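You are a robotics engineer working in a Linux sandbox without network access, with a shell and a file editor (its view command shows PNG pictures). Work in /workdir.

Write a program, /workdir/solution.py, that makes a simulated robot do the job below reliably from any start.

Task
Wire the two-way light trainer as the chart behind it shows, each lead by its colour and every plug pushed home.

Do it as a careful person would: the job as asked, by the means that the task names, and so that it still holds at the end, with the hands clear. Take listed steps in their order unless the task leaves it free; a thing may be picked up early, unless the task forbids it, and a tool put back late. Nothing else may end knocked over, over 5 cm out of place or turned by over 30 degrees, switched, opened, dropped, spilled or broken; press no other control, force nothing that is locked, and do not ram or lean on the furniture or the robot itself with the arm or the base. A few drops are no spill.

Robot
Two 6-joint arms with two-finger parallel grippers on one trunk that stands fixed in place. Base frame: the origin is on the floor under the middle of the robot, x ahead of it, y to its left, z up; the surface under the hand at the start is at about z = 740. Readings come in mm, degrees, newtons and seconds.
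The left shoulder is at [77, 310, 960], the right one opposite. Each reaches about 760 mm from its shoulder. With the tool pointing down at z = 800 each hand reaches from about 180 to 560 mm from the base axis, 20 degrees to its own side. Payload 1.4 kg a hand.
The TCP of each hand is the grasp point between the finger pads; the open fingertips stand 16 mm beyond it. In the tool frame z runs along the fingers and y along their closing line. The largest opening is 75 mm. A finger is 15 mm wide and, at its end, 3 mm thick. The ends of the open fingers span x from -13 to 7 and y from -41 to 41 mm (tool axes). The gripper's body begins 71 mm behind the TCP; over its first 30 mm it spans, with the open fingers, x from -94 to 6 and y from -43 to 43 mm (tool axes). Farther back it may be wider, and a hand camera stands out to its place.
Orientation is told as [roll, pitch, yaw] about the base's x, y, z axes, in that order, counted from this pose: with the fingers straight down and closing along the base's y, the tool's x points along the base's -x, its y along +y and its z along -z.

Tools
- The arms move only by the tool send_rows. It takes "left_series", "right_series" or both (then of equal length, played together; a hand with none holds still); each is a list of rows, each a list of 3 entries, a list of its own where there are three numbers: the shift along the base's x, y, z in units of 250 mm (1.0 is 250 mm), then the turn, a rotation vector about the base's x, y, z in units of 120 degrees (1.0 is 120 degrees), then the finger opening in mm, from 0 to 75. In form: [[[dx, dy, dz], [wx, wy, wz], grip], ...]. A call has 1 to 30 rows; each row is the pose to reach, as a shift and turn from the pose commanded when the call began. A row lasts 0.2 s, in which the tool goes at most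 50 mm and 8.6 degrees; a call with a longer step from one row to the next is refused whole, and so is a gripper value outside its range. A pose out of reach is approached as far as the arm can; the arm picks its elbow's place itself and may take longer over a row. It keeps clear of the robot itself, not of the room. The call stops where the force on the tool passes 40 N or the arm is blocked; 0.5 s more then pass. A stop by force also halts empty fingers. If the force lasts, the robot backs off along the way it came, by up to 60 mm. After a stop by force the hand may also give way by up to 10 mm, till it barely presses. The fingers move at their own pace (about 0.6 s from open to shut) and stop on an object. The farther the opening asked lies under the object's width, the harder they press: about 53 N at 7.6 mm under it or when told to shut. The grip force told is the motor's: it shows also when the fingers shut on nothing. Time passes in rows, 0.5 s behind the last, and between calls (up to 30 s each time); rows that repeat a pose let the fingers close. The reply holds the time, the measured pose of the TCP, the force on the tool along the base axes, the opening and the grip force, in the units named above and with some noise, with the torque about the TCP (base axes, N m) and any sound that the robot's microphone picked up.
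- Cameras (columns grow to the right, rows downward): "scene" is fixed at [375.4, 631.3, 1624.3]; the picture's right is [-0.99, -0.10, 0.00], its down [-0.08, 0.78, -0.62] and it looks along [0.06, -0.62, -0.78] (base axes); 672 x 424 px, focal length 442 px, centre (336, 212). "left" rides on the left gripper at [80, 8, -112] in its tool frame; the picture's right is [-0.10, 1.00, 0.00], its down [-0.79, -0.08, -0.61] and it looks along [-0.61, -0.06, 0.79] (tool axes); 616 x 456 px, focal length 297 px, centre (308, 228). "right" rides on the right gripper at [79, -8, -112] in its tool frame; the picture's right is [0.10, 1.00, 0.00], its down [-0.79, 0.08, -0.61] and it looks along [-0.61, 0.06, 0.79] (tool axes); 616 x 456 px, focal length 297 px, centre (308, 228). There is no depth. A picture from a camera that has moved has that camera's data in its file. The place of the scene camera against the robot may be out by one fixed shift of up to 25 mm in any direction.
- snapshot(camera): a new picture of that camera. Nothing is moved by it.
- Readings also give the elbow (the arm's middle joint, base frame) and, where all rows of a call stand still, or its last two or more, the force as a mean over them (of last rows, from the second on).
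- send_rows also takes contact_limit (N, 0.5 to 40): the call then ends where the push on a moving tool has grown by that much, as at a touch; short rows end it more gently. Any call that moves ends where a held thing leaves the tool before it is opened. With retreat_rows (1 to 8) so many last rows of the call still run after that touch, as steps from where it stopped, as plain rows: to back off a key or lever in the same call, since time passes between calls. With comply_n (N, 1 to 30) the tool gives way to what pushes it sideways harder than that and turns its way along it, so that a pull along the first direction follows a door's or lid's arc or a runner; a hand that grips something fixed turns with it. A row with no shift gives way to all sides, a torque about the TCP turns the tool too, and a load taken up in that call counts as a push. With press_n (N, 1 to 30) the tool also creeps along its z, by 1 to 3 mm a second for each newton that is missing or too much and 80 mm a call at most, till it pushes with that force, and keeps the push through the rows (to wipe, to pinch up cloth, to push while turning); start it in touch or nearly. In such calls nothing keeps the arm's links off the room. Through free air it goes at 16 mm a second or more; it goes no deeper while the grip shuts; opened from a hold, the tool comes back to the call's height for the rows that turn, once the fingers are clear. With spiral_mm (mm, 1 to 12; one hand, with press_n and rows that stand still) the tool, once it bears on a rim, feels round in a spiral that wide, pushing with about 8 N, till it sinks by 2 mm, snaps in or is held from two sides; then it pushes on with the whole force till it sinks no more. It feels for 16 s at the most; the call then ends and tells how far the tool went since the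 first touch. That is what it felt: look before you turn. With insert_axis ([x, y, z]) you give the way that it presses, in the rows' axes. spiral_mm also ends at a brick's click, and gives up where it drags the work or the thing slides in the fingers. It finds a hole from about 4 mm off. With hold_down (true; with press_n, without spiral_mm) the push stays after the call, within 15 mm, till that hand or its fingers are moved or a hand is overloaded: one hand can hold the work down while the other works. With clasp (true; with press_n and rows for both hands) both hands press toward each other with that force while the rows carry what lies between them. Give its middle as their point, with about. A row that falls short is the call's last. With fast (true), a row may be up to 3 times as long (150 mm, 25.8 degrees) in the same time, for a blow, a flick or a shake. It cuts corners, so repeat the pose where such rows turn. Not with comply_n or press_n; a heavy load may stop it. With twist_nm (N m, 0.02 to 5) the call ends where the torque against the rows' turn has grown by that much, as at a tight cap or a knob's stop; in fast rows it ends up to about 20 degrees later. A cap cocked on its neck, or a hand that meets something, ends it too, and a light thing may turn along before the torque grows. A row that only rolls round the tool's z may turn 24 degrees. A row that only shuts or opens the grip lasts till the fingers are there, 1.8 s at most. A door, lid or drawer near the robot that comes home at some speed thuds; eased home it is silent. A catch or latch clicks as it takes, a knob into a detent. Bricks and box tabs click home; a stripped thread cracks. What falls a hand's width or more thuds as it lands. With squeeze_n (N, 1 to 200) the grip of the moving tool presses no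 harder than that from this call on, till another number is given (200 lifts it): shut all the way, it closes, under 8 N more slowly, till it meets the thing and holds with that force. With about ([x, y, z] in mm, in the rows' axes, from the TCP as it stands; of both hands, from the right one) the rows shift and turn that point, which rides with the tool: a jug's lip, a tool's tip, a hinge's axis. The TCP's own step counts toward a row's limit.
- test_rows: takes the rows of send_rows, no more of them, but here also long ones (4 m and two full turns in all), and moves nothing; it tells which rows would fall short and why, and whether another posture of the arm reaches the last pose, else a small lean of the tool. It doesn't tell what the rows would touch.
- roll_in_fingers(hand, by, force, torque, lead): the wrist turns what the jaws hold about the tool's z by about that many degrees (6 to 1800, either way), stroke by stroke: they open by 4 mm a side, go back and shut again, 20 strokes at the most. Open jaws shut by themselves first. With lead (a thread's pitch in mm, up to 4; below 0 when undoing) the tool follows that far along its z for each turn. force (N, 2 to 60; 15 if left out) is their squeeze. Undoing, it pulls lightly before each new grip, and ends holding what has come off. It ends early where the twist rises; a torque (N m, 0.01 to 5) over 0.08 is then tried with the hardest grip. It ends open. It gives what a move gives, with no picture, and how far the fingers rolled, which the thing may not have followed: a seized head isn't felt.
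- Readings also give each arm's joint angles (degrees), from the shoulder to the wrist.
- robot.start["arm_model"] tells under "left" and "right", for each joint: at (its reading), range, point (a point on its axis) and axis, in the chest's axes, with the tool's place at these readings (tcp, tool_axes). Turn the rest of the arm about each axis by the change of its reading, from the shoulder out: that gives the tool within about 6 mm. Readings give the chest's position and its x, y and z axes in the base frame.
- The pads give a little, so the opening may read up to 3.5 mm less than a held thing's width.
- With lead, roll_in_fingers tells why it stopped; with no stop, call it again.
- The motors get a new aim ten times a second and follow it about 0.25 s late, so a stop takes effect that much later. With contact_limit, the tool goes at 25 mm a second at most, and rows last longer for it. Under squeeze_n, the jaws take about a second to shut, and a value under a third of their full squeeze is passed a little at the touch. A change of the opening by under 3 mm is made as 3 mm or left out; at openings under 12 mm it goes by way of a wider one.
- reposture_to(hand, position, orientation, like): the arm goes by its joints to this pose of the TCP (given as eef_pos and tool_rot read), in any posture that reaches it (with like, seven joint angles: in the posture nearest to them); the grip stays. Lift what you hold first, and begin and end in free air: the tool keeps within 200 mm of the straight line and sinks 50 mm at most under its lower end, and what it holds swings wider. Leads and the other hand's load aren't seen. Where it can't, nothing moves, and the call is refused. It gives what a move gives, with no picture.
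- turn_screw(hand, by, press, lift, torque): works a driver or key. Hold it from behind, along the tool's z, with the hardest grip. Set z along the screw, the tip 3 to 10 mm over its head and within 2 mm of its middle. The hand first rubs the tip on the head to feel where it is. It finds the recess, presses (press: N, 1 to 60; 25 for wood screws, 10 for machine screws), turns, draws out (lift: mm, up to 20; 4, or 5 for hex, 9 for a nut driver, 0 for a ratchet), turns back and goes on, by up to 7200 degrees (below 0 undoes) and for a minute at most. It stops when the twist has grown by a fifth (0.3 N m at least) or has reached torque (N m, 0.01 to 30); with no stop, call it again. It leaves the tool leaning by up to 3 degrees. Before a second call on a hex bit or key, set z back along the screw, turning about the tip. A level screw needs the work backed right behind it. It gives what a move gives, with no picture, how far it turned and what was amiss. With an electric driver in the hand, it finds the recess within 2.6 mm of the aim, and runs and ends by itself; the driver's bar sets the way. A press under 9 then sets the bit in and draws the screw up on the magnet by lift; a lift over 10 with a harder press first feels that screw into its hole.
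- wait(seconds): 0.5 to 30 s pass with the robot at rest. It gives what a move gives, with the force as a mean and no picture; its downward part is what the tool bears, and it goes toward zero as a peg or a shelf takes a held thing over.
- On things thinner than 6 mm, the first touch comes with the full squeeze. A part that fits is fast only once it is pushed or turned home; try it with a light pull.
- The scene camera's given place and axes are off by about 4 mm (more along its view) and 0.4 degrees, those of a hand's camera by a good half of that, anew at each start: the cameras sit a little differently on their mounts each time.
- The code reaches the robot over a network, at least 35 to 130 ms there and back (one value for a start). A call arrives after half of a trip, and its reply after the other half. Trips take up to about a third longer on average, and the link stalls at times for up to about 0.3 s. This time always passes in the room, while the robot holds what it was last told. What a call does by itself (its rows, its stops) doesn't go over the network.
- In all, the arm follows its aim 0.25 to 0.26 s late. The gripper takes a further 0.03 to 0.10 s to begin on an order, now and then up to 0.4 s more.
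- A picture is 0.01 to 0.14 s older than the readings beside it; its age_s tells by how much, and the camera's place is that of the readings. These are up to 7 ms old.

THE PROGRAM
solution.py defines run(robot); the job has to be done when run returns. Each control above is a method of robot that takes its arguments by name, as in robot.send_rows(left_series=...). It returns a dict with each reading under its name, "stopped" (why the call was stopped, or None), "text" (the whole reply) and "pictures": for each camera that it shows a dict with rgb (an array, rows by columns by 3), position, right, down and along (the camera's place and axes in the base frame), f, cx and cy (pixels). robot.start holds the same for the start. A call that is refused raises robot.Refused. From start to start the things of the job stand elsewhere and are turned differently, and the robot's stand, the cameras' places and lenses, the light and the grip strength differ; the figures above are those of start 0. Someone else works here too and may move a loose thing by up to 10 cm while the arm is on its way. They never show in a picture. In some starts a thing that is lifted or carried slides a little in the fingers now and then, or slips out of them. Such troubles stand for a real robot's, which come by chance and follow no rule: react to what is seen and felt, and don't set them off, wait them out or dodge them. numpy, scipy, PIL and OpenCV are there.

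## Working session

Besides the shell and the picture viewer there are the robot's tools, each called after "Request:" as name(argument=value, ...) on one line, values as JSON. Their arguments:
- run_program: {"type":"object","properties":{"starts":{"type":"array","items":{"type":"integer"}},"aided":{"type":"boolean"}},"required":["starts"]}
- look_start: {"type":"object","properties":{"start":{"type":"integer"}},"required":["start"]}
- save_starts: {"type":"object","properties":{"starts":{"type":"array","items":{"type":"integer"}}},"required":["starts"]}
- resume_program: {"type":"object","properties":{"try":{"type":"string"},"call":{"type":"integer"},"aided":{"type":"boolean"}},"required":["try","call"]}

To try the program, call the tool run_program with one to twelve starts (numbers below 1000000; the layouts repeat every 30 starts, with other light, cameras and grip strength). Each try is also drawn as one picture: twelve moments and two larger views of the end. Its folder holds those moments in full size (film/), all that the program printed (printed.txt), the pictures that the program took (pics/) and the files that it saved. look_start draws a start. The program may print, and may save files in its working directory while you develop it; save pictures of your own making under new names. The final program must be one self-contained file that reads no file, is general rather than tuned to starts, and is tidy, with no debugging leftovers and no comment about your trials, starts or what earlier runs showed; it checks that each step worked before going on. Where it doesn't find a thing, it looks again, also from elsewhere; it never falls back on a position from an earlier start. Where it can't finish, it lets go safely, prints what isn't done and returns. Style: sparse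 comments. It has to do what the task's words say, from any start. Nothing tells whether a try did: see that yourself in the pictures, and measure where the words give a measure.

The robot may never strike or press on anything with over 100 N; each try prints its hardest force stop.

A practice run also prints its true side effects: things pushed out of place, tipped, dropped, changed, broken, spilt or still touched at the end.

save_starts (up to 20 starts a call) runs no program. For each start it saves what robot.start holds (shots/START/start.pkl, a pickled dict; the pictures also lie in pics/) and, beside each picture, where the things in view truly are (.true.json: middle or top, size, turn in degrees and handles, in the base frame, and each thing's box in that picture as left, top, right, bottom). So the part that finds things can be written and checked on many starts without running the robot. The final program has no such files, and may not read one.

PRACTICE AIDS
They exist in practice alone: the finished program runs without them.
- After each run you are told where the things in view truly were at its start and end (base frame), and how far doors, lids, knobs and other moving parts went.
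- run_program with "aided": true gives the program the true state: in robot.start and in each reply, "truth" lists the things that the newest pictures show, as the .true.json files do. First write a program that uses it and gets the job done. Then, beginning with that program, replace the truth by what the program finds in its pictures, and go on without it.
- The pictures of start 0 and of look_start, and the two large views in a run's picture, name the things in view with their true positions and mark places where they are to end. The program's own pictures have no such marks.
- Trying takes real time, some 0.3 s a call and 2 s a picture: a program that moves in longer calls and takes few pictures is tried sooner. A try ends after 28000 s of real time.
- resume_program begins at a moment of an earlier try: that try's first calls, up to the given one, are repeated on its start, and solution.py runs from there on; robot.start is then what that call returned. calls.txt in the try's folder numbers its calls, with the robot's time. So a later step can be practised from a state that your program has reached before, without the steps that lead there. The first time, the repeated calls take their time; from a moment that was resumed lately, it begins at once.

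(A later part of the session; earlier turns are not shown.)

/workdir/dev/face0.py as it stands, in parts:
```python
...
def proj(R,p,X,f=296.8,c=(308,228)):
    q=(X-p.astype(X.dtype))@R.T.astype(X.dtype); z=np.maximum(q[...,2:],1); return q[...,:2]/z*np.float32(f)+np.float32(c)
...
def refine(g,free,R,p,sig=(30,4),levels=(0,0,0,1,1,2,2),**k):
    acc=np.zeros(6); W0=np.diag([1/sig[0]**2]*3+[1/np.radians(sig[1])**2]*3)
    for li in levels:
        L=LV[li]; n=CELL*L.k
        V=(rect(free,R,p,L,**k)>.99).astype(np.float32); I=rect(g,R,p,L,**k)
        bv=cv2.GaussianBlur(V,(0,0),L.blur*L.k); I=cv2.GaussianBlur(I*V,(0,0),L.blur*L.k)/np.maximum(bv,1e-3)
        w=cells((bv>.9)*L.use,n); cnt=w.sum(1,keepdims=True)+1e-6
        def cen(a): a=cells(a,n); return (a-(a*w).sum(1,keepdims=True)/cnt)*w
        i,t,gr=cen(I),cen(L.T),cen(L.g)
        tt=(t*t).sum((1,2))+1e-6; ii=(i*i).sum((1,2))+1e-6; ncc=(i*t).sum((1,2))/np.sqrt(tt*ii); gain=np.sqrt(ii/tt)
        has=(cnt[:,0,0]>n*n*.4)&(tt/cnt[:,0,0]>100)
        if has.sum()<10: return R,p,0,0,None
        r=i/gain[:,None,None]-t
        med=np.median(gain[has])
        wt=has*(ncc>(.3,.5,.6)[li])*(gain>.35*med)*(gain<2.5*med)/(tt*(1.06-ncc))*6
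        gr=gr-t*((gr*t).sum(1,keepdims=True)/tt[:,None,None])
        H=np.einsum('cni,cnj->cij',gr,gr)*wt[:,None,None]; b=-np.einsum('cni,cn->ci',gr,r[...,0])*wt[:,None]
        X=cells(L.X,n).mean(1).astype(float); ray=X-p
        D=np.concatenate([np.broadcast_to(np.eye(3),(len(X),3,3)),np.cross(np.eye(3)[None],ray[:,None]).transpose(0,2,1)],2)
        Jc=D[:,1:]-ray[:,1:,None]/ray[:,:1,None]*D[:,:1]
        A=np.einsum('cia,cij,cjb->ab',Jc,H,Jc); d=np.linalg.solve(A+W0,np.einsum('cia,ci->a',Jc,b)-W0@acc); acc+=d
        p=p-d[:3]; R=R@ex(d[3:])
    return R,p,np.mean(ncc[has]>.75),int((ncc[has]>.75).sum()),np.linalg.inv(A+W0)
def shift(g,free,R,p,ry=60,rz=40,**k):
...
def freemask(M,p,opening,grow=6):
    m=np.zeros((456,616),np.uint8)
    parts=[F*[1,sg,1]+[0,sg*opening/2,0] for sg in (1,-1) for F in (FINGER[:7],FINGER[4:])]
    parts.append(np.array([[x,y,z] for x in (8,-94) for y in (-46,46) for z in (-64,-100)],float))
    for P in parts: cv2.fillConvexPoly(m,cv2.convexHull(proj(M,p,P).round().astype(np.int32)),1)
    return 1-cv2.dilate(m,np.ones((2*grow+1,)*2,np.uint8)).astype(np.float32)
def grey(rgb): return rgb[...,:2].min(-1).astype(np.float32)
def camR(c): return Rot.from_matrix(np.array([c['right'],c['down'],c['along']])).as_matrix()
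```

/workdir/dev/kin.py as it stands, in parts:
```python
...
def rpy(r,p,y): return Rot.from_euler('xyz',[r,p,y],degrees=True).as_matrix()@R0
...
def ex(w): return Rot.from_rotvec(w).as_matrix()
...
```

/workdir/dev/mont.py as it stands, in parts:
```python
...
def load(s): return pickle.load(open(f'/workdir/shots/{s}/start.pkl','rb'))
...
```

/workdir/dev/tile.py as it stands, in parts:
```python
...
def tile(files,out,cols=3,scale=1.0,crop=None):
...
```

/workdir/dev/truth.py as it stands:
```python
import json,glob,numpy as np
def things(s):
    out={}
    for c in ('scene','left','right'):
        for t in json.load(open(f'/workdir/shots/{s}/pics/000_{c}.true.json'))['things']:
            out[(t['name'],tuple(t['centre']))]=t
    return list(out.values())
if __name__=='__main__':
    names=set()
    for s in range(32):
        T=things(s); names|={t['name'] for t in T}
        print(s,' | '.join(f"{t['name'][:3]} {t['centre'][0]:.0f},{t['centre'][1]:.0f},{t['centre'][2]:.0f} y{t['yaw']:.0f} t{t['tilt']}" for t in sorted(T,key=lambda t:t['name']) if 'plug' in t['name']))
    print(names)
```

View /workdir/dev/t.png

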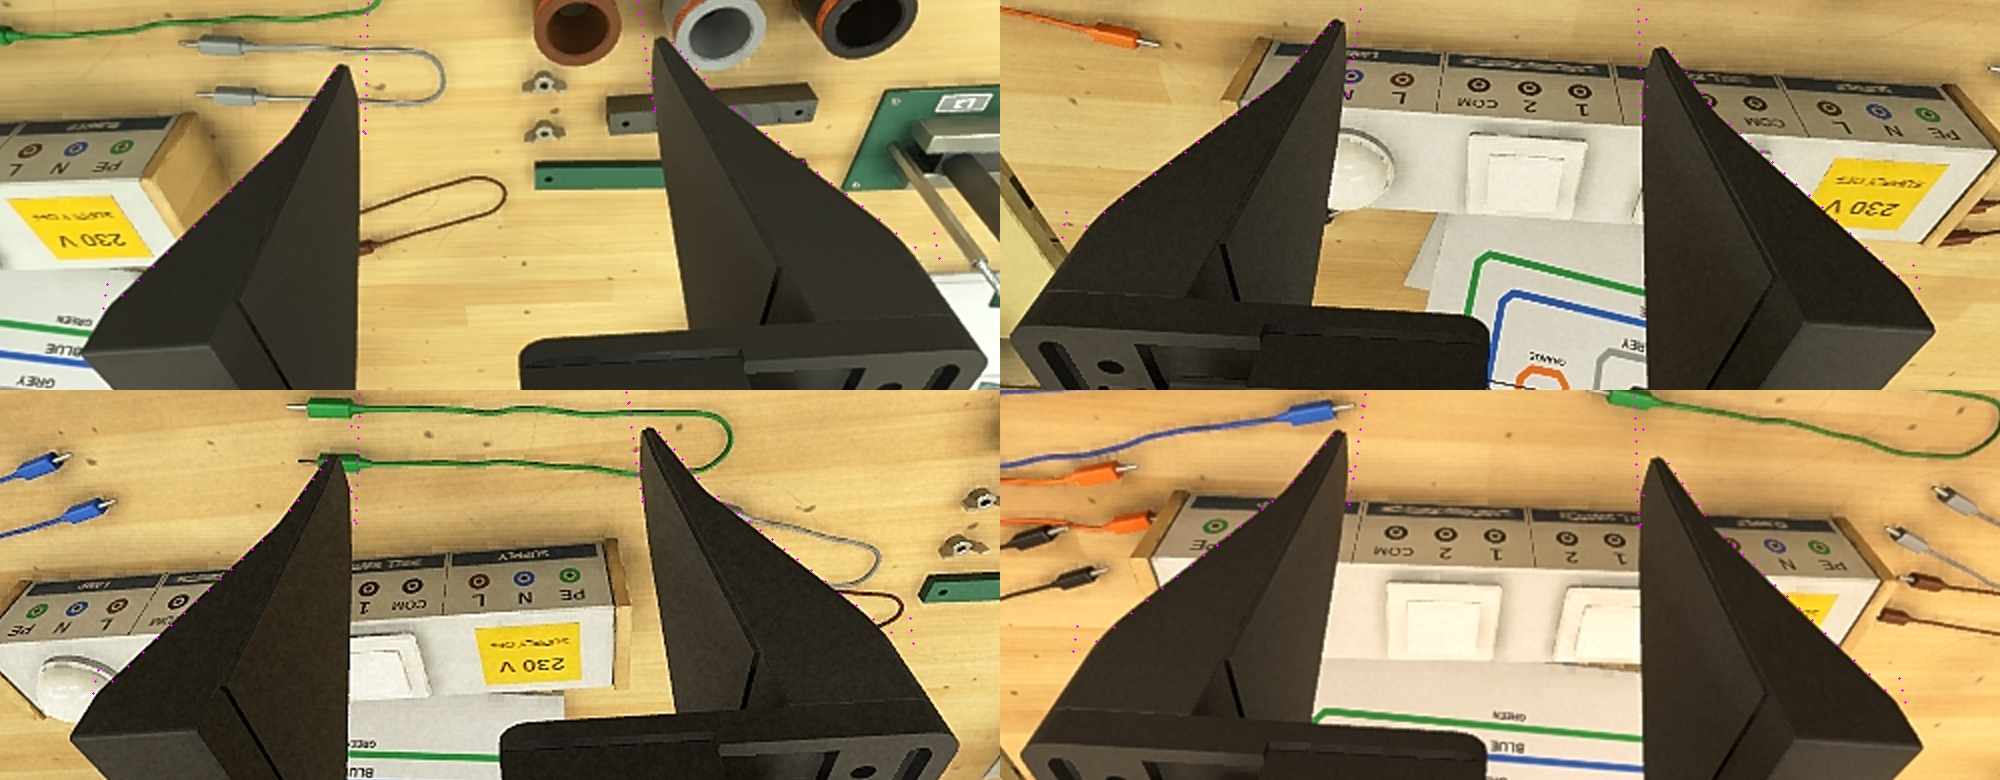

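```bash
cd /workdir/dev; cat > an8.py <<'E'
from face0 import *
from scipy.optimize import least_squares
np.set_printoptions(precision=2,suppress=True,linewidth=170)
def apex(g,u):
    k=4; w=cv2.resize(cv2.getRectSubPix(g,(41,51),(float(u[0]),float(u[1]+5))),None,fx=k,fy=k,interpolation=cv2.INTER_CUBIC)
    lo,hi=np.percentile(w,4),np.percentile(w[:30*k],60)
    n,lab,st,_=cv2.connectedComponentsWithStats((w<(lo+hi)/2).astype(np.uint8)); ys,xs=np.nonzero(lab==1+st[1:,4].argmax())
    top=ys.min(); sel=(ys>top+2*k)&(ys<top+6*k)
    return np.array([(xs[sel].mean()+.5)/k-.5-20+u[0],(top+.5)/k-.5-20+u[1]]), sel.sum()/k/k/4
res=[]
for s in range(40):
    st=pickle.load(open(f'/workdir/shots/{s}/start.pkl','rb'))
    for h in ('left','right'):
        c=st['pictures'][h]; Rt=rpy(*st[h+'_tool_rot']); M,p=camR(c)@Rt,Rt.T@(c['position']-st[h+'_eef_pos'])
        g=c['rgb'].max(-1).astype(np.float32); T=np.array([[7.5,-38.7,14],[7.5,38.7,14]]); U=proj(M,p,T); A=[apex(g,u) for u in U]
        if all(3<a[1]<9 for a in A):
            A=np.array([a[0] for a in A]); r=least_squares(lambda d:(proj(M,p+d,T)-A).ravel(),np.zeros(3)); res.append(np.r_[h=='left',r.x,np.abs(r.fun).max()])
            if s<3: print(s,h,res[-1])
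res=np.array(res)
for l in (0,1): r=res[(res[:,0]==l)&(res[:,4]<1)]; print(l,len(r),r.mean(0),r.std(0),np.abs(r).max(0))
E
python3 an8.py
```

```text
0 left [ 1.   -0.7  -1.2   2.81  0.02]
0 right [ 0.   -4.42  0.65  1.4   0.17]
1 right [0.   0.48 0.39 2.32 0.11]
2 left [ 1.    0.08 -1.77  1.59  0.17]
2 right [ 0.   -1.72  1.8   0.53  0.12]
0 24 [ 0.   -0.57  1.44  2.17  0.14] [0.   2.18 1.19 2.41 0.11] [0.   4.68 3.81 8.58 0.38]
1 20 [ 1.   -1.35 -0.14  0.85  0.25] [0.   1.81 1.06 2.32 0.23] [1.   5.07 1.96 5.27 0.87]
```

```bash
cd /workdir/dev; cat > an9.py <<'E'
from face0 import *
import json
np.set_printoptions(precision=2,suppress=True,linewidth=170)
S={}; W=[]
def wood(rgb):
    p=rgb[::3,::3].reshape(-1,3).astype(float)+1; a=np.log(p[:,0]/p[:,1]); b=np.log(p[:,2]/p[:,1])
    k=(a>.08)&(a<.45)&(b<-.28)&(b>-.9)&(p[:,1]>80); return np.median(p[k],0)
for s in range(40):
    st=pickle.load(open(f'/workdir/shots/{s}/start.pkl','rb'))
    for cam in ('left','right','scene'):
        c=st['pictures'][cam]; im=c['rgb']; w=wood(im[:240] if cam!='scene' else im[200:]); W.append(w)
        fr=np.ones(im.shape[:2])
        if cam!='scene': Rt=rpy(*st[cam+'_tool_rot']); fr=freemask(camR(c)@Rt,Rt.T@(c['position']-st[cam+'_eef_pos']),75)
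        for t in json.load(open(f'/workdir/shots/{s}/pics/000_{cam}.true.json'))['things']:
            if 'plug' in t['name'] and 'box' in t:
                b=t['box']; 
                if (b[2]-b[0])*(b[3]-b[1])<350 or not fr[b[1]:b[3],b[0]:b[2]].all(): continue
                pa=cv2.getRectSubPix(im,(5,3),((b[0]+b[2])/2,(b[1]+b[3])/2)).reshape(-1,3); v=np.median(pa,0)
                S.setdefault(t['name'],[]).append(v/w*[205,165,100])
print('wood',np.percentile(W,[2,50,98],axis=0), np.percentile(np.log(np.array(W)/np.array(W)[:,1:2]),[0,2,50,98,100],axis=0))
for n,v in S.items():
    v=np.array(v); f=np.log(v+10); F=np.c_[f[:,0]-f[:,1],f[:,2]-f[:,1],f.mean(1)]
    print(n,len(v),np.median(v,0).round(),*np.percentile(F,[3,10,50,90,97],axis=0).T)
print(np.log(215/175),np.log(110/175),np.log([215,175,110]).mean())
E
python3 an9.py
```

```text
wood [[141.9  117.38  74.9 ]
 [196.   160.    97.  ]
 [230.86 186.62 117.62]] [[ 0.1   0.   -0.57]
 [ 0.11  0.   -0.56]
 [ 0.2   0.   -0.5 ]
 [ 0.26  0.   -0.38]
 [ 0.31  0.   -0.34]]
grey plug 78 [151. 147. 129.] [0.01 0.01 0.03 0.06 0.08] [-0.2  -0.18 -0.12 -0.1  -0.09] [4.46 4.5  5.02 5.14 5.16]
orange plug 80 [236. 121.  41.] [0.55 0.59 0.66 0.87 0.9 ] [-1.57 -1.38 -0.96 -0.78 -0.74] [4.07 4.24 4.78 4.89 4.93]
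blue plug 97 [ 60. 101. 172.] [-0.53 -0.51 -0.44 -0.34 -0.3 ] [0.39 0.42 0.5  0.55 0.58] [4.3  4.54 4.73 4.82 4.87]
black plug 35 [47. 42. 35.] [0.06 0.07 0.1  0.17 0.19] [-0.3  -0.29 -0.21 -0.14 -0.13] [3.54 3.57 3.93 4.15 4.23]
green plug 28 [ 61. 152.  66.] [-1.02 -0.93 -0.83 -0.71 -0.67] [-0.86 -0.82 -0.75 -0.66 -0.64] [4.3  4.45 4.57 4.65 4.67]
brown plug 20 [90. 53. 31.] [0.4  0.41 0.48 0.55 0.56] [-0.67 -0.65 -0.49 -0.4  -0.35] [3.68 3.71 4.15 4.36 4.44]
0.20585205420414882 -0.46430560813109784 5.078634789281197
```

```bash
cd /workdir/dev; cat > an10.py <<'E'
from face0 import *
D=pickle.load(open('an3.pkl','rb')); out=[]
st=pickle.load(open('/workdir/shots/0/start.pkl','rb'))
for h,z in (('right',34),('left',34)):
    c=st['pictures'][h]; Rt=rpy(*st[h+'_tool_rot']); free=freemask(camR(c)@Rt,Rt.T@(c['position']-st[h+'_eef_pos']),75); g=grey(c['rgb'])
    if h=='right':
        R=camR(c); p=c['position']-[462,-68,777]; R=R@ex(np.radians([1,1.5,2.3])); p=ex(np.radians([1,1.5,2.3])).T@p; p,m=shift(g,free,R,p); R,p,q,n,C=refine(g,free,R,p);R,p,q,n,C=refine(g,free,R,p); print(q,n)
        y,x=np.meshgrid(np.arange(320,-320,-.5),np.arange(200,-30,-.5)); uv=proj(R,p,np.stack([x,y,0*x+z],-1)).astype(np.float32); out.append(cv2.remap(c['rgb'][:,:,::-1],uv[...,0],uv[...,1],cv2.INTER_CUBIC))
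c=st['pictures']['scene']
for z in (34,):
    y,x=np.meshgrid(np.arange(320,-320,-.5),np.arange(200,-30,-.5)); uv=proj(camR(c),c['position']-[471,-70,780],np.stack([x,y,0*x+z],-1),f=c['f'],c=(c['cx'],c['cy'])).astype(np.float32); out.append(cv2.remap(c['rgb'][:,:,::-1],uv[...,0],uv[...,1],cv2.INTER_CUBIC))
for im in out:
    for k in range(-300,301,50): cv2.line(im,(640-2*k,0),(640-2*k,10),(255,0,255)); cv2.putText(im,str(k),(640-2*k,24),0,.4,(255,0,255))
    for k in range(0,200,25): cv2.line(im,(0,400-2*k),(10,400-2*k),(255,0,255)); cv2.putText(im,str(k),(12,400-2*k),0,.4,(255,0,255))
cv2.imwrite('t.png',np.vstack(out))
E
python3 an10.py
```

```text
0.9277777777777778 167
```

View /workdir/dev/t.png

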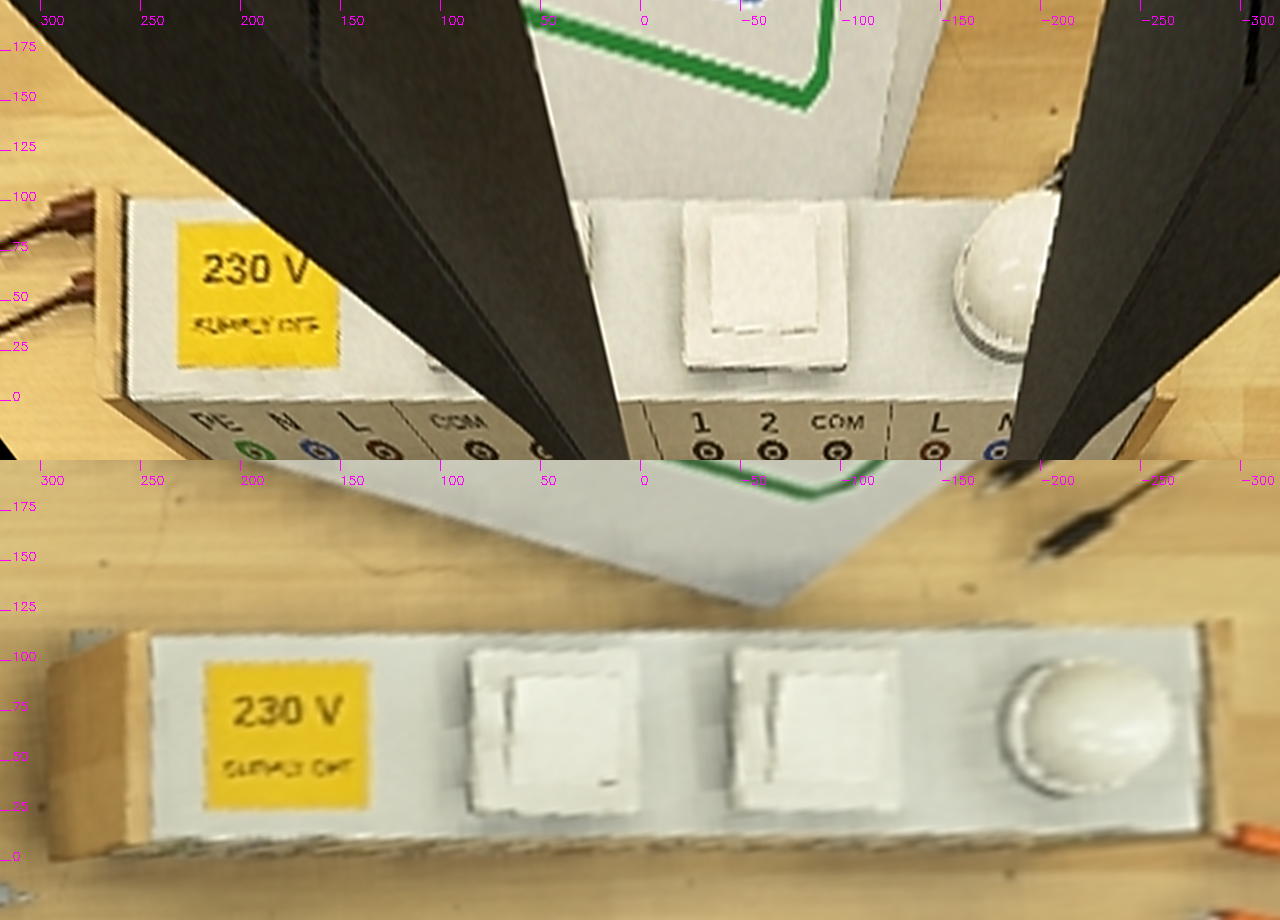

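```bash
cd /workdir/dev; cat > p1_geom.py <<'E'
"""Wire the two-way light trainer: find each plug, pick it up and push it into its socket."""
import itertools
import pickle, time, traceback  #DBG

import cv2
import numpy as np
from scipy.optimize import least_squares, minimize

TABLE = 740.0
SIDES = ('left', 'right')

# Trainer frame: origin in the middle of the socket row, x into the panel, y left, z up.
SOCKET_HEIGHT = 40.0
GROUP = 126.0
SOCKET_Y = [-((i // 3 - 1.5) * GROUP + (i % 3 - 1) * 36.0) for i in range(12)]
SOCKET_LABELS = 'PE N L COM 1 2 1 2 COM L N PE'.split()
CHART = {'green': (0, 11), 'blue': (1, 10), 'brown': (2, 3),
         'black': (4, 6), 'grey': (5, 7), 'orange': (8, 9)}
YELLOW_LABEL = np.array([52.0, 189.0, 34.0])

# Plug frame: origin in the middle of the body, x along the pin.
BODY, HALF, PIN, TAIL = 15.0, 6.0, 31.0, 29.0

DOWN = np.diag([-1.0, 1.0, -1.0])
LOG = []  #DBG
def dbg(*a):  #DBG
    with open('dbg.txt', 'a') as f:  #DBG
        print(*[np.round(x, 1).tolist() if isinstance(x, (np.ndarray, float, np.floating)) else x for x in a], file=f)  #DBG


def rot(degrees):
    return cv2.Rodrigues(np.radians(np.asarray(degrees, float)))[0]


def rotvec(R):
    return np.degrees(cv2.Rodrigues(R)[0].ravel())


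def rot_z(degrees):
    return rot([0, 0, degrees])


def wrap(degrees):
    return (degrees + 180.0) % 360.0 - 180.0


def heading(v):
    return np.degrees(np.arctan2(v[1], v[0]))


def norm(v):
    return float(np.linalg.norm(v))


def ramp(x, zero, one):
    return np.clip((x - zero) / (one - zero), 0, 1)


def blur(image, sigma):
    return cv2.GaussianBlur(image, (0, 0), sigma)


def corners(xs, ys, zs):
    return np.array(list(itertools.product(xs, ys, zs)), float)


def hand_rotation(yaw, tilt=0.0, roll=0.0):
    """Fingers down, leaning forward by tilt and rolled about the forward direction."""
    return rot_z(yaw) @ rot([roll, 0, 0]) @ rot([0, -tilt, 0]) @ DOWN


class Pose:
    def __init__(self, p, R):
        self.p, self.R = np.array(p, float), R

    def __matmul__(self, other):
        return Pose(self.R @ other.p + self.p, self.R @ other.R)

    def __call__(self, points):
        return np.asarray(points) @ self.R.T + self.p

    def inv(self):
        return Pose(-self.R.T @ self.p, self.R.T)

    def moved(self, shift):
        return Pose(self.p + shift, self.R)

    @property
    def yaw(self):
        return heading(self.R[:, 0])


class Camera:
    """A pinhole camera; its pose is given in the frame of the points it projects."""

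    def __init__(self, pose, f, centre):
        self.pose, self.f, self.centre = pose, f, np.array(centre, float)

    def at(self, pose):
        return Camera(pose, self.f, self.centre)

    def seen_from(self, frame):
        return self.at(frame.inv() @ self.pose)

    def project(self, points):
        q = (points - self.pose.p) @ self.pose.R
        return q[..., :2] / np.maximum(q[..., 2:], 5.0) * self.f + self.centre

    def ray(self, pixels):
        d = (np.asarray(pixels, float) - self.centre) / self.f
        return np.concatenate([d, np.ones_like(d[..., :1])], -1) @ self.pose.R.T

    def on_level(self, pixels, z):
        d = self.ray(pixels)
        return self.pose.p + d * (z - self.pose.p[2]) / np.minimum(d[..., 2:], -1e-3)

    def sample(self, images, points):
        uv = self.project(points).astype(np.float32)
        return [cv2.remap(im, uv[..., 0], uv[..., 1], cv2.INTER_LINEAR) for im in images]

    def silhouette(self, solids, shape, grow=0):
        mask = np.zeros(shape[:2], np.uint8)
        for solid in solids:
            if ((solid - self.pose.p) @ self.pose.R[:, 2]).max() > 5:
                hull = cv2.convexHull(self.project(solid).round().astype(np.int32))
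                cv2.fillConvexPoly(mask, hull, 1)
        return cv2.dilate(mask, np.ones((2 * grow + 1,) * 2, np.uint8)).astype(np.float32)


def stated_camera(picture):
    axes = np.array([picture['right'], picture['down'], picture['along']], float).T
    u, _, vt = np.linalg.svd(axes)
    return Camera(Pose(picture['position'], u @ vt), picture['f'],
                  (picture['cx'] - 0.5, picture['cy'] - 0.5))


E
cat > p2_arm.py <<'E'
FINGER = np.array([[8, 0, 16], [8, 3, 16], [-4, 0, 16], [-4, 3, 16], [8, 7, -8], [-20, 0, -8],
                   [-20, 7, -8], [8, 27, -52], [8, 26, -66], [8, 0, -66], [-52, 0, -52],
                   [-52, 27, -52], [-94, 27, -66], [-94, 0, -66]], float)
FINGER_APEX = np.array([8.5, 1.2, 12.5])
JOINTS = [0, 1, 3, 4, 5, 6]
STICTION = np.array([0.45, 0.9, 0.9, 0.65, 0.55, 0.55])


def gripper_solids(opening):
    solids = [part * [1, s, 1] + [0, s * opening / 2, 0]
              for s in (1, -1) for part in (FINGER[:7], FINGER[4:])]
    return solids + [corners((8, -94), (-46, 46), (-64, -100))]


class Arm:
    """Kinematics of one arm, with the errors between its readings and its true pose."""

    def __init__(self, start, side):
        model, chest = start['arm_model'][side], np.array(start['chest position'], float)
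        self.side, self.sign = side, 1 if side == 'left' else -1
        self.q0 = np.array(model['at'], float)[JOINTS]
        self.limits = np.array(model['range'], float)[JOINTS]
        self.points = np.array(model['point'], float)[JOINTS] + chest
        axes = np.array(model['axis'], float)[JOINTS]
        self.axes = axes / np.linalg.norm(axes, axis=1)[:, None]
        self.tool0 = Pose(np.array(model['tcp']) + chest, rot(rotvec(np.array(model['tool_axes']).T)))
        self.base = self.points[0]
        self.q = self.q0.copy()
        self.read(start)
        self.cmd = self.q.copy()
        self.grip = 75.0
        self.lens = stated_camera(start['pictures'][side])
        self.stated_mount = self.fk(self.q).inv() @ self.lens.pose
        self.mount_shift = np.zeros(3)
        # Six joint offsets, sag of shoulder and elbow with reach, turn of the camera on its mount.
        self.errors = np.zeros(11)

    def read(self, reply):
        roll, pitch, yaw = reply[self.side + '_tool_rot']
        R = rot_z(yaw) @ rot([0, pitch, 0]) @ rot([roll, 0, 0]) @ DOWN
        self.q = self.joints_of(Pose(reply[self.side + '_eef_pos'], R),
                                np.array(reply[self.side + '_joint angles'], float)[JOINTS])
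        self.opening = reply[self.side + '_opening']
        self.force = np.array(reply[self.side + '_ft_force'], float)

    def joints_of(self, pose, near):
        q = self.ik(pose, near)
        return near if q is None else q

    def fk(self, q, jacobian=False):
        R, t, axes, points = np.eye(3), np.zeros(3), [], []
        for axis, point, angle in zip(self.axes, self.points, q - self.q0):
            axes.append(R @ axis)
            points.append(R @ point + t)
            R = R @ rot(axis * angle)
            t = points[-1] - R @ point
        tool = Pose(t, R) @ self.tool0
        if not jacobian:
            return tool
        return tool, np.vstack([np.radians(np.cross(axes, tool.p - np.array(points))).T, np.array(axes).T])

    def ik(self, pose, q):
        q = np.array(q, float)
        for _ in range(25):
            tool, J = self.fk(q, True)
            error = np.r_[pose.p - tool.p, rotvec(pose.R @ tool.R.T)]
            if np.abs(error).max() < 0.005:
                return q
            step = np.linalg.solve(J.T @ J + 1e-4 * np.eye(6), J.T @ error)
            q += step * min(1.0, 25.0 / np.abs(step).max())
        return None

    def joint_error(self, q, errors=None):
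        e = self.errors if errors is None else errors
        return e[:6] + np.array([0, e[6], e[7], 0, 0, 0]) * (q[1] - 30.0) / 30.0

    def tool(self, q=None, errors=None):
        q = self.q if q is None else q
        return self.fk(q + self.joint_error(q, errors))

    def mount(self, errors=None):
        e = self.errors if errors is None else errors
        # Turned about the fingertips, whose place in the picture is known.
        turn, pivot = rot(e[8:]), FINGER_APEX * [1, 0, 1]
        return Pose(pivot - turn @ pivot, turn) @ self.stated_mount.moved(self.mount_shift)

    def solve(self, pose, near=None, margin=2.0):
        """Joint readings that put the true tool at pose, or None."""
        if near is None:
            azimuth = heading(pose.p - self.base)
            twist = wrap(heading(np.cross(pose.R[:, 1], [0, 0, 1])) - azimuth)
            near = np.array([azimuth * self.axes[0, 2], 35, 90, 55, 90, twist * self.axes[5, 2]])
        q = self.ik(pose, near)
        if q is None:
            return None
        q = q - self.joint_error(q)
        inside = np.all(q > self.limits[:, 0] + margin) and np.all(q < self.limits[:, 1] - margin)
        return q if inside else None


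class View:
    """One picture of a hand camera."""

    def __init__(self, arm, picture):
        self.arm, self.rgb, self.opening = arm, np.asarray(picture['rgb']), arm.opening
        self.q = arm.joints_of(stated_camera(picture).pose @ arm.stated_mount.inv(), arm.q)
        self.in_hand = arm.lens.at(arm.mount())
        self.free = 1 - self.in_hand.silhouette(gripper_solids(self.opening), self.rgb.shape, 4)
        self.measured = None

    @property
    def camera(self):
        return self.arm.lens.at(self.measured or self.arm.tool(self.q) @ self.arm.mount())


def fingertip_shift(arm, views):
    """How far the camera sits from its stated place, by the tips of the open fingers."""
    bright = np.max([v.rgb.max(-1) for v in views], 0).astype(np.float32)
    tips = np.array([FINGER_APEX * [1, s, 1] + [0, s * views[0].opening / 2, 0] for s in (-1, 1)])
    found = []
    for u, v in arm.lens.at(arm.stated_mount).project(tips):
        patch = cv2.resize(cv2.getRectSubPix(bright, (41, 51), (u, v + 5)), None, fx=4, fy=4,
                           interpolation=cv2.INTER_CUBIC)
        dark = patch < (np.percentile(patch, 4) + np.percentile(patch[:120], 60)) / 2
        _, labels, stats, _ = cv2.connectedComponentsWithStats(dark.astype(np.uint8))
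        rows, cols = np.nonzero(labels == 1 + stats[1:, 4].argmax())
        band = cols[(rows > rows.min() + 8) & (rows < rows.min() + 24)]
        if not 3 < len(band) / 60 < 11:
            return None
        found.append([u - 20.4 + band.mean() / 4, v - 20.4 + rows.min() / 4])
    fit = least_squares(lambda d: (arm.lens.at(arm.stated_mount.moved(d)).project(tips) - found).ravel(),
                        np.zeros(3))
    return fit.x if np.abs(fit.fun).max() < 1.0 and norm(fit.x) < 12 else None


E
cat > p3_face.py <<'E'
def arc(x, z, a, b, start, end):
    t = np.radians(np.linspace(start, end, 12))
    return list(zip(x + a * np.cos(t), z + b * np.sin(t)))


GLYPHS = {
    'N': [[(-3.8, 15.8), (-3.8, 26.2), (3.8, 15.8), (3.8, 26.2)]],
    'L': [[(-2.8, 26.2), (-2.8, 16), (4, 16)]],
    '1': [[(-2.8, 24.3), (0.4, 26.2), (0.4, 16)], [(-2.9, 16), (3.4, 16)]],
    '2': [arc(0, 23.5, 2.9, 2.8, 170, -35) + [(-3.1, 16.8), (-3.1, 16), (3.3, 16)]],
    'PE': [[(-8.2, 16), (-8.2, 25.5)] + arc(-4.4, 22.9, 2.7, 2.6, 90, -90) + [(-8.2, 20.3)],
           [(8.2, 25.5), (2.1, 25.5), (2.1, 16.2), (8.4, 16.2)], [(2.1, 21), (7.8, 21)]],
    'COM': [arc(-9.4, 21, 3.5, 3.7, 40, 320), arc(-0.6, 21, 3.5, 3.7, 0, 360),
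            [(5.7, 17.2), (5.7, 24.8), (9, 17.2), (12.3, 24.8), (12.3, 17.2)]]}
PANEL_Y, PANEL_Z, CELL = 270, 42, 12


def draw_panel(k=8):
    image = np.full((2 * PANEL_Z * k, 2 * PANEL_Y * k), 160, np.uint8)

    def pixel(u, v):
        return int(round((u + PANEL_Y) * k - 0.5)), int(round((PANEL_Z - v) * k - 0.5))

    cv2.rectangle(image, pixel(-PANEL_Y, PANEL_Z), pixel(PANEL_Y, 34), 240, -1)
    for i, text in enumerate((21, 39, 50, 14)):
        u = (i - 1.5) * GROUP
        cv2.rectangle(image, pixel(u - 60, -19), pixel(u + 60, -35), 50, -1)
        cv2.rectangle(image, pixel(u - text, -23), pixel(u + text, -31.2), 100, -1)
    for u in (-GROUP, 0, GROUP):
        cv2.rectangle(image, pixel(u - 0.5, 34), pixel(u + 0.5, -38), 50, -1)
    for y, label in zip(SOCKET_Y, SOCKET_LABELS):
        for radius, shade in ((8.4, 40), (4.8, 160), (2.7, 45)):
            cv2.circle(image, pixel(-y, 0), round(radius * k), shade, -1)
        for stroke in GLYPHS[label]:
            line = np.array([pixel(u - y, v) for u, v in stroke])
            cv2.polylines(image, [line], False, 35, int(k * (1.5 if label == 'COM' else 1.9)))
    return image.astype(np.float32)


def panel_grid(half_y, half_z, k=1):
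    y, z = np.meshgrid(half_y - (np.arange(2 * half_y * k) + 0.5) / k,
                       half_z - (np.arange(2 * half_z * k) + 0.5) / k)
    return np.stack([0 * y, y, z], -1)


def masked_blur(image, mask, sigma):
    return blur(image * mask, sigma) / (blur(mask, sigma) + 1e-3)


def band_pass(image, mask):
    d = masked_blur(image, mask, 2.5) - masked_blur(image, mask, 9)
    return d / np.sqrt(blur(d * d * mask, 12) + 25) * mask


class PanelLevel:
    """The drawn front panel at k pixels per mm, blurred by sigma mm."""

    def __init__(self, k, sigma, least):
        self.k, self.sigma, self.least, self.points = k, sigma, least, panel_grid(PANEL_Y, PANEL_Z, k)
        small = cv2.resize(draw_panel(), None, fx=k / 8, fy=k / 8, interpolation=cv2.INTER_AREA)
        self.image = blur(small, np.hypot(sigma, 0.45) * k)
        self.gradient = -k * np.stack(np.gradient(self.image)[::-1], -1)
        y, z = self.points[..., 1], self.points[..., 2]
        self.valid = ((np.abs(y) < 252) & (z > -37.5) & (z < 40)).astype(np.float32)

    def cells(self, a):
        n, (h, w) = CELL * self.k, a.shape[:2]
        return a.reshape(h // n, n, w // n, n, -1).transpose(0, 2, 1, 3, 4).reshape(h * w // n ** 2, n * n, -1)


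class Panel:
    """Finds a camera's pose in the trainer frame by matching the printed front panel."""

    def __init__(self):
        self.levels = [PanelLevel(1, 2.5, 0.3), PanelLevel(1, 1.2, 0.5), PanelLevel(2, 0.5, 0.6)]
        self.bands = band_pass(self.levels[1].image, self.levels[1].valid)

    def slide(self, grey, free, camera, reach):
        image, mask = camera.sample([grey, free], panel_grid(PANEL_Y + reach[0], PANEL_Z + reach[1]))
        match = cv2.matchTemplate(band_pass(image, (mask > 0.99).astype(np.float32)), self.bands, cv2.TM_CCORR)
        _, best, _, (col, row) = cv2.minMaxLoc(match)
        return best, camera.at(camera.pose.moved([0, col - reach[0], row - reach[1]]))

    def refine(self, grey, free, camera, schedule):
        """Returns the camera, the matched cells, their share of those in view, and the covariance."""
        prior, total = np.diag([20.0 ** -2] * 3 + [np.radians(3) ** -2] * 3), np.zeros(6)
        for level in (self.levels[i] for i in schedule):
            image, mask = camera.sample([grey, free], level.points)
            mask = (mask > 0.99).astype(np.float32)
            w = level.cells((blur(mask, level.sigma * level.k) > 0.9) * level.valid)
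            count = w.sum(1, keepdims=True) + 1e-6
            seen, drawn, gradient = [
                (a - (a * w).sum(1, keepdims=True) / count) * w for a in
                map(level.cells, (masked_blur(image, mask, level.sigma * level.k), level.image, level.gradient))]
            dd, ss = (drawn ** 2).sum((1, 2)) + 1e-6, (seen ** 2).sum((1, 2)) + 1e-6
            match, gain = (seen * drawn).sum((1, 2)) / np.sqrt(dd * ss), np.sqrt(ss / dd)
            usable = (count.ravel() > 0.4 * w.shape[1]) & (dd > 100 * count.ravel())
            if usable.sum() < 10:
                return camera, 0, 0.0, None
            relative = gain / np.median(gain[usable])
            weight = 6 * (usable & (match > level.least) & (relative > 0.35) & (relative < 2.5)) / (dd * (1.06 - match))
            gradient = gradient - drawn * (gradient * drawn).sum(1, keepdims=True) / dd[:, None, None]
            H = gradient.transpose(0, 2, 1) @ gradient * weight[:, None, None]
            b = (gradient * (drawn - seen / gain[:, None, None])).sum(1) * weight[:, None]
            ray = level.cells(level.points).mean(1) - camera.pose.p
            motion = np.concatenate([np.tile(np.eye(3), (len(ray), 1, 1)),
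                                     np.cross(np.eye(3), ray[:, None]).transpose(0, 2, 1)], 2)
            J = motion[:, 1:] - ray[:, 1:, None] / ray[:, :1, None] * motion[:, :1]
            information = (J.transpose(0, 2, 1) @ H @ J).sum(0) + prior
            step = np.linalg.solve(information, np.einsum('cia,ci->a', J, b) - prior @ total)
            total += step
            camera = camera.at(Pose(camera.pose.p - step[:3], rot(-np.degrees(step[3:])) @ camera.pose.R))
        matched = int((match[usable] > 0.75).sum())
        return camera, matched, matched / usable.sum(), np.linalg.inv(information)

    def locate(self, view, guesses, reach, hidden=()):
        grey = view.rgb[..., :2].min(-1).astype(np.float32)
        free = view.free * (1 - guesses[0].silhouette(hidden, grey.shape, 2))
        starts = sorted((self.slide(grey, free, g, reach) for g in guesses), key=lambda s: -s[0])[:5]
        rough = [self.refine(grey, free, camera, (0, 0, 0, 1, 1)) for _, camera in starts]
        return self.refine(grey, free, max(rough, key=lambda r: r[1])[0], (1, 2, 2, 2))


class Calibration:
    """Fits the trainer's place and the arms' errors to all sightings of the panel."""
    SPREAD = np.array([1.0, 0.7, 0.7, 2.5, 2.5, 2.5, 0.3, 0.3, 0.3, 0.3, 0.3])
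    AHEAD = np.array([0.0, 0.0, 180.0])

    def __init__(self, arms):
        self.arms, self.sightings = arms, []
        self.place = np.array([0.0, 0.0, TABLE + SOCKET_HEIGHT, 0.0])

    @property
    def trainer(self):
        return Pose(self.place[:3], rot_z(self.place[3]))

    def add(self, view, camera, covariance):
        G = np.diag([1.0] * 3 + [np.degrees(1)] * 3)
        G[:3, 3:] = np.cross(np.eye(3), camera.pose.R @ self.AHEAD).T
        spread = 9 * G @ covariance @ G.T + np.diag([0.8 ** 2] * 3 + [0.25 ** 2] * 3)
        self.sightings.append((view.arm, view.q, camera.pose, np.linalg.cholesky(np.linalg.inv(spread)).T))
        self.fit()

    def misfit(self, sighting, place, errors):
        arm, q, seen, whiten = sighting
        camera = Pose(place[:3], rot_z(place[3])).inv() @ arm.tool(q, errors) @ arm.mount(errors)
        return whiten @ np.r_[seen(self.AHEAD) - camera(self.AHEAD), rotvec(seen.R @ camera.R.T)]

    def fit(self):
        x = np.concatenate([self.place] + [arm.errors for arm in self.arms])
        spread = np.r_[1e3, 1e3, 1.5, 1e2, self.SPREAD, self.SPREAD]
        mean = np.r_[self.place[:2], TABLE + SOCKET_HEIGHT, self.place[3], np.zeros(22)]
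        rows = []
        for sighting in self.sightings[:12] + self.sightings[12:][-28:]:
            index = np.r_[:4, np.arange(11) + 4 + 11 * self.arms.index(sighting[0])]
            r = self.misfit(sighting, x[:4], x[index[4:]])
            J = np.zeros((6, len(x)))
            for i, y in zip(index, x[index] + 0.05 * np.eye(15)):
                J[:, i] = (self.misfit(sighting, y[:4], y[4:]) - r) / 0.05
            rows.append((r, J))
        step = np.zeros(len(x))
        for i in range(5):
            A, b = np.diag(spread ** -2.0), (mean - x) / spread ** 2
            for r, J in rows:
                weight = 1 / (1 + norm(r + J @ step) ** 2 / 16) if i else 1.0
                A, b = A + weight * J.T @ J, b - weight * J.T @ r
            step = np.linalg.solve(A, b)
        x = x + step
        self.place = x[:4]
        for i, arm in enumerate(self.arms):
            arm.errors = x[4 + 11 * i:15 + 11 * i]


E
cat > p4_plug.py <<'E'
def ring(x, radius):
    t = np.radians(np.arange(0, 360, 45))
    return np.stack([0 * t + x, radius * np.cos(t), radius * np.sin(t)], -1)


PLUG_BODY = np.vstack([corners((-BODY, BODY), (-HALF, HALF), (1 - HALF, HALF - 1)),
                       corners((-BODY, BODY), (1 - HALF, HALF - 1), (-HALF, HALF))])
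PLUG_TAIL = np.vstack([ring(-BODY, 4.3), ring(-TAIL, 2.7)])
PLUG_PIN = np.vstack([ring(BODY, 2.0), ring(PIN, 2.0)])
TRAINER_SOLIDS = [corners((-2, 102), (-271, 271), (-40, 36)), corners((12, 92), (-225, 105), (34, 50)),
                  corners((25, 80), (-215, -163), (34, 72))]


def colour_features(rgb, free=1.0):
    """Log ratios red/green and blue/green and log brightness, with the wood as reference."""
    image = rgb.astype(np.float32)
    r, g, b = np.moveaxis(image + 1, -1, 0)
    wood = (r > 1.08 * g) & (r < 1.5 * g) & (b < 0.75 * g) & (b > 0.42 * g) & (g > 70) & (free > 0)
    if wood.sum() > 500:
        image = image * (np.float32([205, 165, 100]) / np.median(image[wood], 0))
    r, g, b = np.moveaxis(np.log(blur(image, 0.6) + 10), -1, 0)
    return r - g, b - g, (r + g + b) / 3


def colour_map(features, colour):
    red, blue, light = features
    tests = {
        'blue': lambda: [ramp(blue - red, -0.1, 0.45), ramp(blue, -0.1, 0.1)],
        'green': lambda: [ramp(red, -0.05, -0.4), ramp(blue, -0.1, -0.35)],
        'orange': lambda: [ramp(red, 0.33, 0.52), ramp(blue + 0.5 * light, 1.85, 1.65) + ramp(light, 4.45, 4.65)],
        'brown': lambda: [ramp(red + 0.25 * blue, 0.14, 0.26), ramp(light, 4.85, 4.5), ramp(blue, -0.95, -0.75)],
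        'grey': lambda: [ramp(blue - red, -0.55, -0.3), ramp(blue - red, 0.3, 0.1), ramp(red, -0.2, -0.08),
                         ramp(light, 4.1, 4.4)],
        'black': lambda: [ramp(light, 4.7, 4.3), ramp(red, 0.36, 0.24), ramp(red, -0.25, -0.1), ramp(blue, 0.3, 0.1)],
        'wood': lambda: [ramp(red, 0.08, 0.14), ramp(red, 0.45, 0.36), ramp(blue, -0.28, -0.38), ramp(light, 4.2, 4.5)],
        'yellow': lambda: [ramp(blue, -0.85, -1.05), ramp(red, 0.42, 0.34), ramp(red, 0.0, 0.08), ramp(light, 4.3, 4.5)],
    }
    return np.min(tests[colour](), 0).astype(np.float32)


def yellow_labels(rgb, camera):
    """Trainer poses suggested by its yellow supply label."""
    mask = colour_map(colour_features(rgb), 'yellow') > 0.5
    mask = cv2.morphologyEx(mask.astype(np.uint8), cv2.MORPH_CLOSE, np.ones((3, 3), np.uint8))
    found = []
    for contour in cv2.findContours(mask, cv2.RETR_EXTERNAL, cv2.CHAIN_APPROX_NONE)[0]:
        if len(contour) > 30:
            outline = camera.on_level(contour[:, 0], TABLE + SOCKET_HEIGHT + YELLOW_LABEL[2])[:, :2].astype(np.float32)
            centre, size, angle = cv2.minAreaRect(outline)
            if 50 < min(size) and max(size) < 110 and cv2.contourArea(outline) > 0.7 * size[0] * size[1]:
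                yaw = (angle + 45) % 90 - 45
                place = np.r_[centre, TABLE + SOCKET_HEIGHT] - rot_z(yaw) @ (YELLOW_LABEL * [1, 1, 0])
                found.append((abs(min(size) - 72) + abs(max(size) - 80), Pose(place, rot_z(yaw))))
    return found


def lying(x, y, yaw):
    return Pose([x, y, TABLE + HALF], rot_z(yaw))


class Patch:
    """An enlarged cut-out of some maps, on which solids can be drawn to a fraction of a pixel."""

    def __init__(self, camera, maps, centre, radius):
        depth = max((centre - camera.pose.p) @ camera.pose.R[:, 2], 40.0)
        zoom = 2.5 * depth / camera.f
        size = int(2.5 * 2 * radius)
        self.camera = Camera(camera.pose, camera.f * zoom,
                             (camera.centre - camera.project(centre)) * zoom + size / 2)
        warp = np.c_[np.eye(2) * zoom, self.camera.centre - camera.centre * zoom]
        self.maps = [cv2.warpAffine(m, warp, (size, size)) for m in maps]

    def draw(self, solids, pose):
        mask = np.zeros(self.maps[0].shape, np.uint8)
        for solid in solids:
            hull = cv2.convexHull((self.camera.project(pose(solid)) * 16).astype(np.int32))
            cv2.fillConvexPoly(mask, hull, 255, cv2.LINE_AA, 4)
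        return mask.astype(np.float32) / 255


def climb(score, start, steps, evaluations=90):
    simplex = np.vstack([start, start + np.diag(steps)])
    return minimize(lambda x: -score(x), start, method='Nelder-Mead',
                    options={'initial_simplex': simplex, 'maxfev': evaluations, 'xatol': 0.1, 'fatol': 1e9}).x


class TableScan:
    """Looks for plugs that lie on the table in one picture."""

    def __init__(self, rgb, camera, free, trainer):
        self.camera, self.trainer = camera, trainer
        self.free = free * (1 - camera.silhouette([trainer(s) for s in TRAINER_SOLIDS], rgb.shape, 1))
        self.features = colour_features(rgb, self.free)
        self.wood = colour_map(self.features, 'wood')
        self.other = {c: colour_map(self.features, c) for c in CHART}

    def candidates(self, colour, centre, radius):
        """Peaks of a bar-shaped filter, turned in steps, over the table seen from above."""
        axis = np.arange(-radius, radius + 1, 2.0)
        y, x = np.meshgrid(centre[1] + axis, centre[0] + axis)
        points = np.stack([x, y, 0 * x + TABLE + HALF], -1)
        own, wood, free = self.camera.sample([self.other[colour] * self.free, self.wood * self.free, self.free], points)
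        own *= np.linalg.norm(points - self.camera.pose.p, axis=-1) < 3.0 * (self.camera.pose.p[2] - TABLE)
        dy, dx = np.meshgrid(np.arange(-24, 25, 2.0), np.arange(-24, 25, 2.0))
        responses = []
        for angle in np.radians(np.arange(0, 180, 15)):
            along = np.abs(dx * np.cos(angle) + dy * np.sin(angle))
            across = np.abs(dy * np.cos(angle) - dx * np.sin(angle))
            core, flank = 1.0 * (along < 15) * (across < 5), 1.0 * (along < 15) * (across > 11) * (across < 17)
            responses.append(cv2.filter2D(own, -1, core / core.sum() - 0.7 * flank / flank.sum()))
        best = np.max(responses, 0) * (blur(wood, 10) > 0.15 * blur(free, 10))
        peaks = np.argwhere((best > 0.42) & (best == cv2.dilate(best, np.ones((5, 5), np.uint8))))
        peaks = sorted(map(tuple, peaks), key=lambda rc: -best[rc])[:6]
        return [np.array([x[rc], y[rc], 15.0 * np.argmax([r[rc] for r in responses])]) for rc in peaks]

    def fit(self, colour, start):
        """Fits the plug's outline; returns its score and pose."""
        others = np.max([m for c, m in self.other.items() if c != colour], 0) * (1 - self.other[colour])
        patch = Patch(self.camera, [self.other[colour], others, self.free, self.wood], lying(*start).p, 62)
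        own, others, free, wood = patch.maps
        gain = (2 * own - 1 + 0.7 * others) * free
        x = climb(lambda x: (gain * patch.draw([PLUG_BODY, PLUG_TAIL], lying(*x))).sum(), start, [2, 2, 8])
        pose = lying(*x)
        body = patch.draw([PLUG_BODY], pose)
        margin = cv2.dilate(body, np.ones((19, 19), np.uint8)) - cv2.dilate(body, np.ones((7, 7), np.uint8))

        def share(image, mask, unseen):
            return ((image * mask * free).sum() + 20 * unseen) / ((mask * free).sum() + 20)

        def outside(solid):
            return patch.draw([solid], pose) * (1 - body)

        cord = max(share(own, outside(np.vstack([ring(-TAIL, 1), ring(-TAIL - 16, 1) + [0, s, -1]])), 0.4)
                   for s in range(-8, 9, 2))
        score = (share(own + 0.5 * others, body, 0) - share(own, margin, 0)
                 + 0.4 * (share(own, outside(PLUG_TAIL), 0.4) + cord - 2)
                 - 0.3 * share(own, outside(PLUG_PIN * [1, 1.8, 1.8]), 0.4)
                 - 0.3 * share(own, outside(np.vstack([ring(PIN + 3, 1.5), ring(PIN + 12, 1.5)])), 0.2)
                 - ramp(share(wood, margin, 0), 0.25, 0.0) * 0.5
                 - ramp((body * free).sum() / (body.sum() + 1), 0.85, 0.3))
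        return score, pose

    def plugs(self, colour, centre, radius):
        fits = [self.fit(colour, start + [0, 0, flip])
                for start in self.candidates(colour, centre, radius) for flip in (0, 180)]
        found = []
        for score, pose in sorted(fits, key=lambda f: -f[0]):
            if score > 0.3 and all(norm(pose.p - other.p) > 11 for _, other in found):
                found.append((score, pose))
        return found


E
cat > t_plug.py <<'E'
import json,sys
src=''.join(open(f'/workdir/dev/{p}.py').read() for p in ('p1_geom','p2_arm','p3_face','p4_plug')); exec(src)
from truth import things
np.set_printoptions(precision=1,suppress=True,linewidth=170)
for s in range(30):
    st=pickle.load(open(f'/workdir/shots/{s}/start.pkl','rb')); o=[]
    for c in ('scene','left','right'):
        p=st['pictures'][c]; o+=[f"{c[0]} {e:.0f} {T.p[:2]} {T.yaw:.0f}" for e,T in yellow_labels(p['rgb'],stated_camera(p))]
    print(s,' | '.join(o))
E
python3 t_plug.py
```

```text
0 s 7 [482.  -81.7] 1 | l 17 [422.8 -52. ] -3 | r 6 [444.5 -57.1] -0
1 l 9 [ 514.3 -164. ] -0
2 s 16 [527.3  13. ] -0 | l 3 [552.9 -27.4] 0
3 s 9 [559.9 -78. ] -0 | l 21 [ 496.8 -114.4] 1
4 s 4 [ 468.6 -167.4] -0 | l 2 [ 511.7 -168.3] 3 | r 20 [ 488.  -200.8] -0
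5 l 13 [437.7 -10.7] -4
6 s 9 [468.5 -59. ] -0
7 s 25 [477.2  88.6] 0
8 l 2 [490.4 -86.4] 1
9 s 2 [ 523.3 -196.9] 0 | l 12 [ 469.9 -115.9] 2 | r 11 [ 441.3 -120.3] -1
10 s 19 [485.9  19.9] 0 | l 17 [454.  -26.7] 4 | r 2 [478.2  14.3] 5
11 s 11 [519.4 -73. ] -1 | l 6 [517.5 -85.2] -2
12 s 18 [ 495.9 -104.9] 0 | l 15 [ 448.8 -106.3] 0
13 s 8 [542.5  -2.8] 1 | l 9 [516.   33.1] -5
14 s 6 [525.7  -3.7] -0
15 l 4 [530.1 -48.7] -2
16 s 21 [484.4 -60.6] 0
17 s 7 [ 392.5 -414.2] -45
18 s 7 [ 522.5 -126.9] -0 | l 20 [ 479.2 -104.1] -1
19 s 9 [484.5 -92.9] -1 | l 4 [461.9 -84.4] -3
20 s 9 [504.3 -77.1] -1 | l 9 [ 468.1 -118.5] 0
21 s 7 [480.2  13.5] -0 | l 4 [471.1  29.5] 0
22 s 9 [ 527.3 -122.8] 0 | r 14 [ 526.5 -142.6] 3
23 l 2 [491.  -80.8] 1
24 s 15 [483.2  56.5] 0
25 s 6 [488.7  94.7] -1 | l 9 [467.7 122.1] -5 | r 19 [445.7  90.6] 2
26 s 9 [ 523.1 -119.7] 0 | l 16 [ 456.2 -140.3] -3
27 s 32 [ 556.3 -104.4] -1
28 s 12 [511.6 -63.7] -0 | l 8 [ 467.6 -131.6] 1 | r 15 [ 457.4 -128.4] 0
29 s 3 [488.5  -8.5] -0 | l 5 [485.1  16.1] -3 | r 6 [452.2  39. ] -1
```

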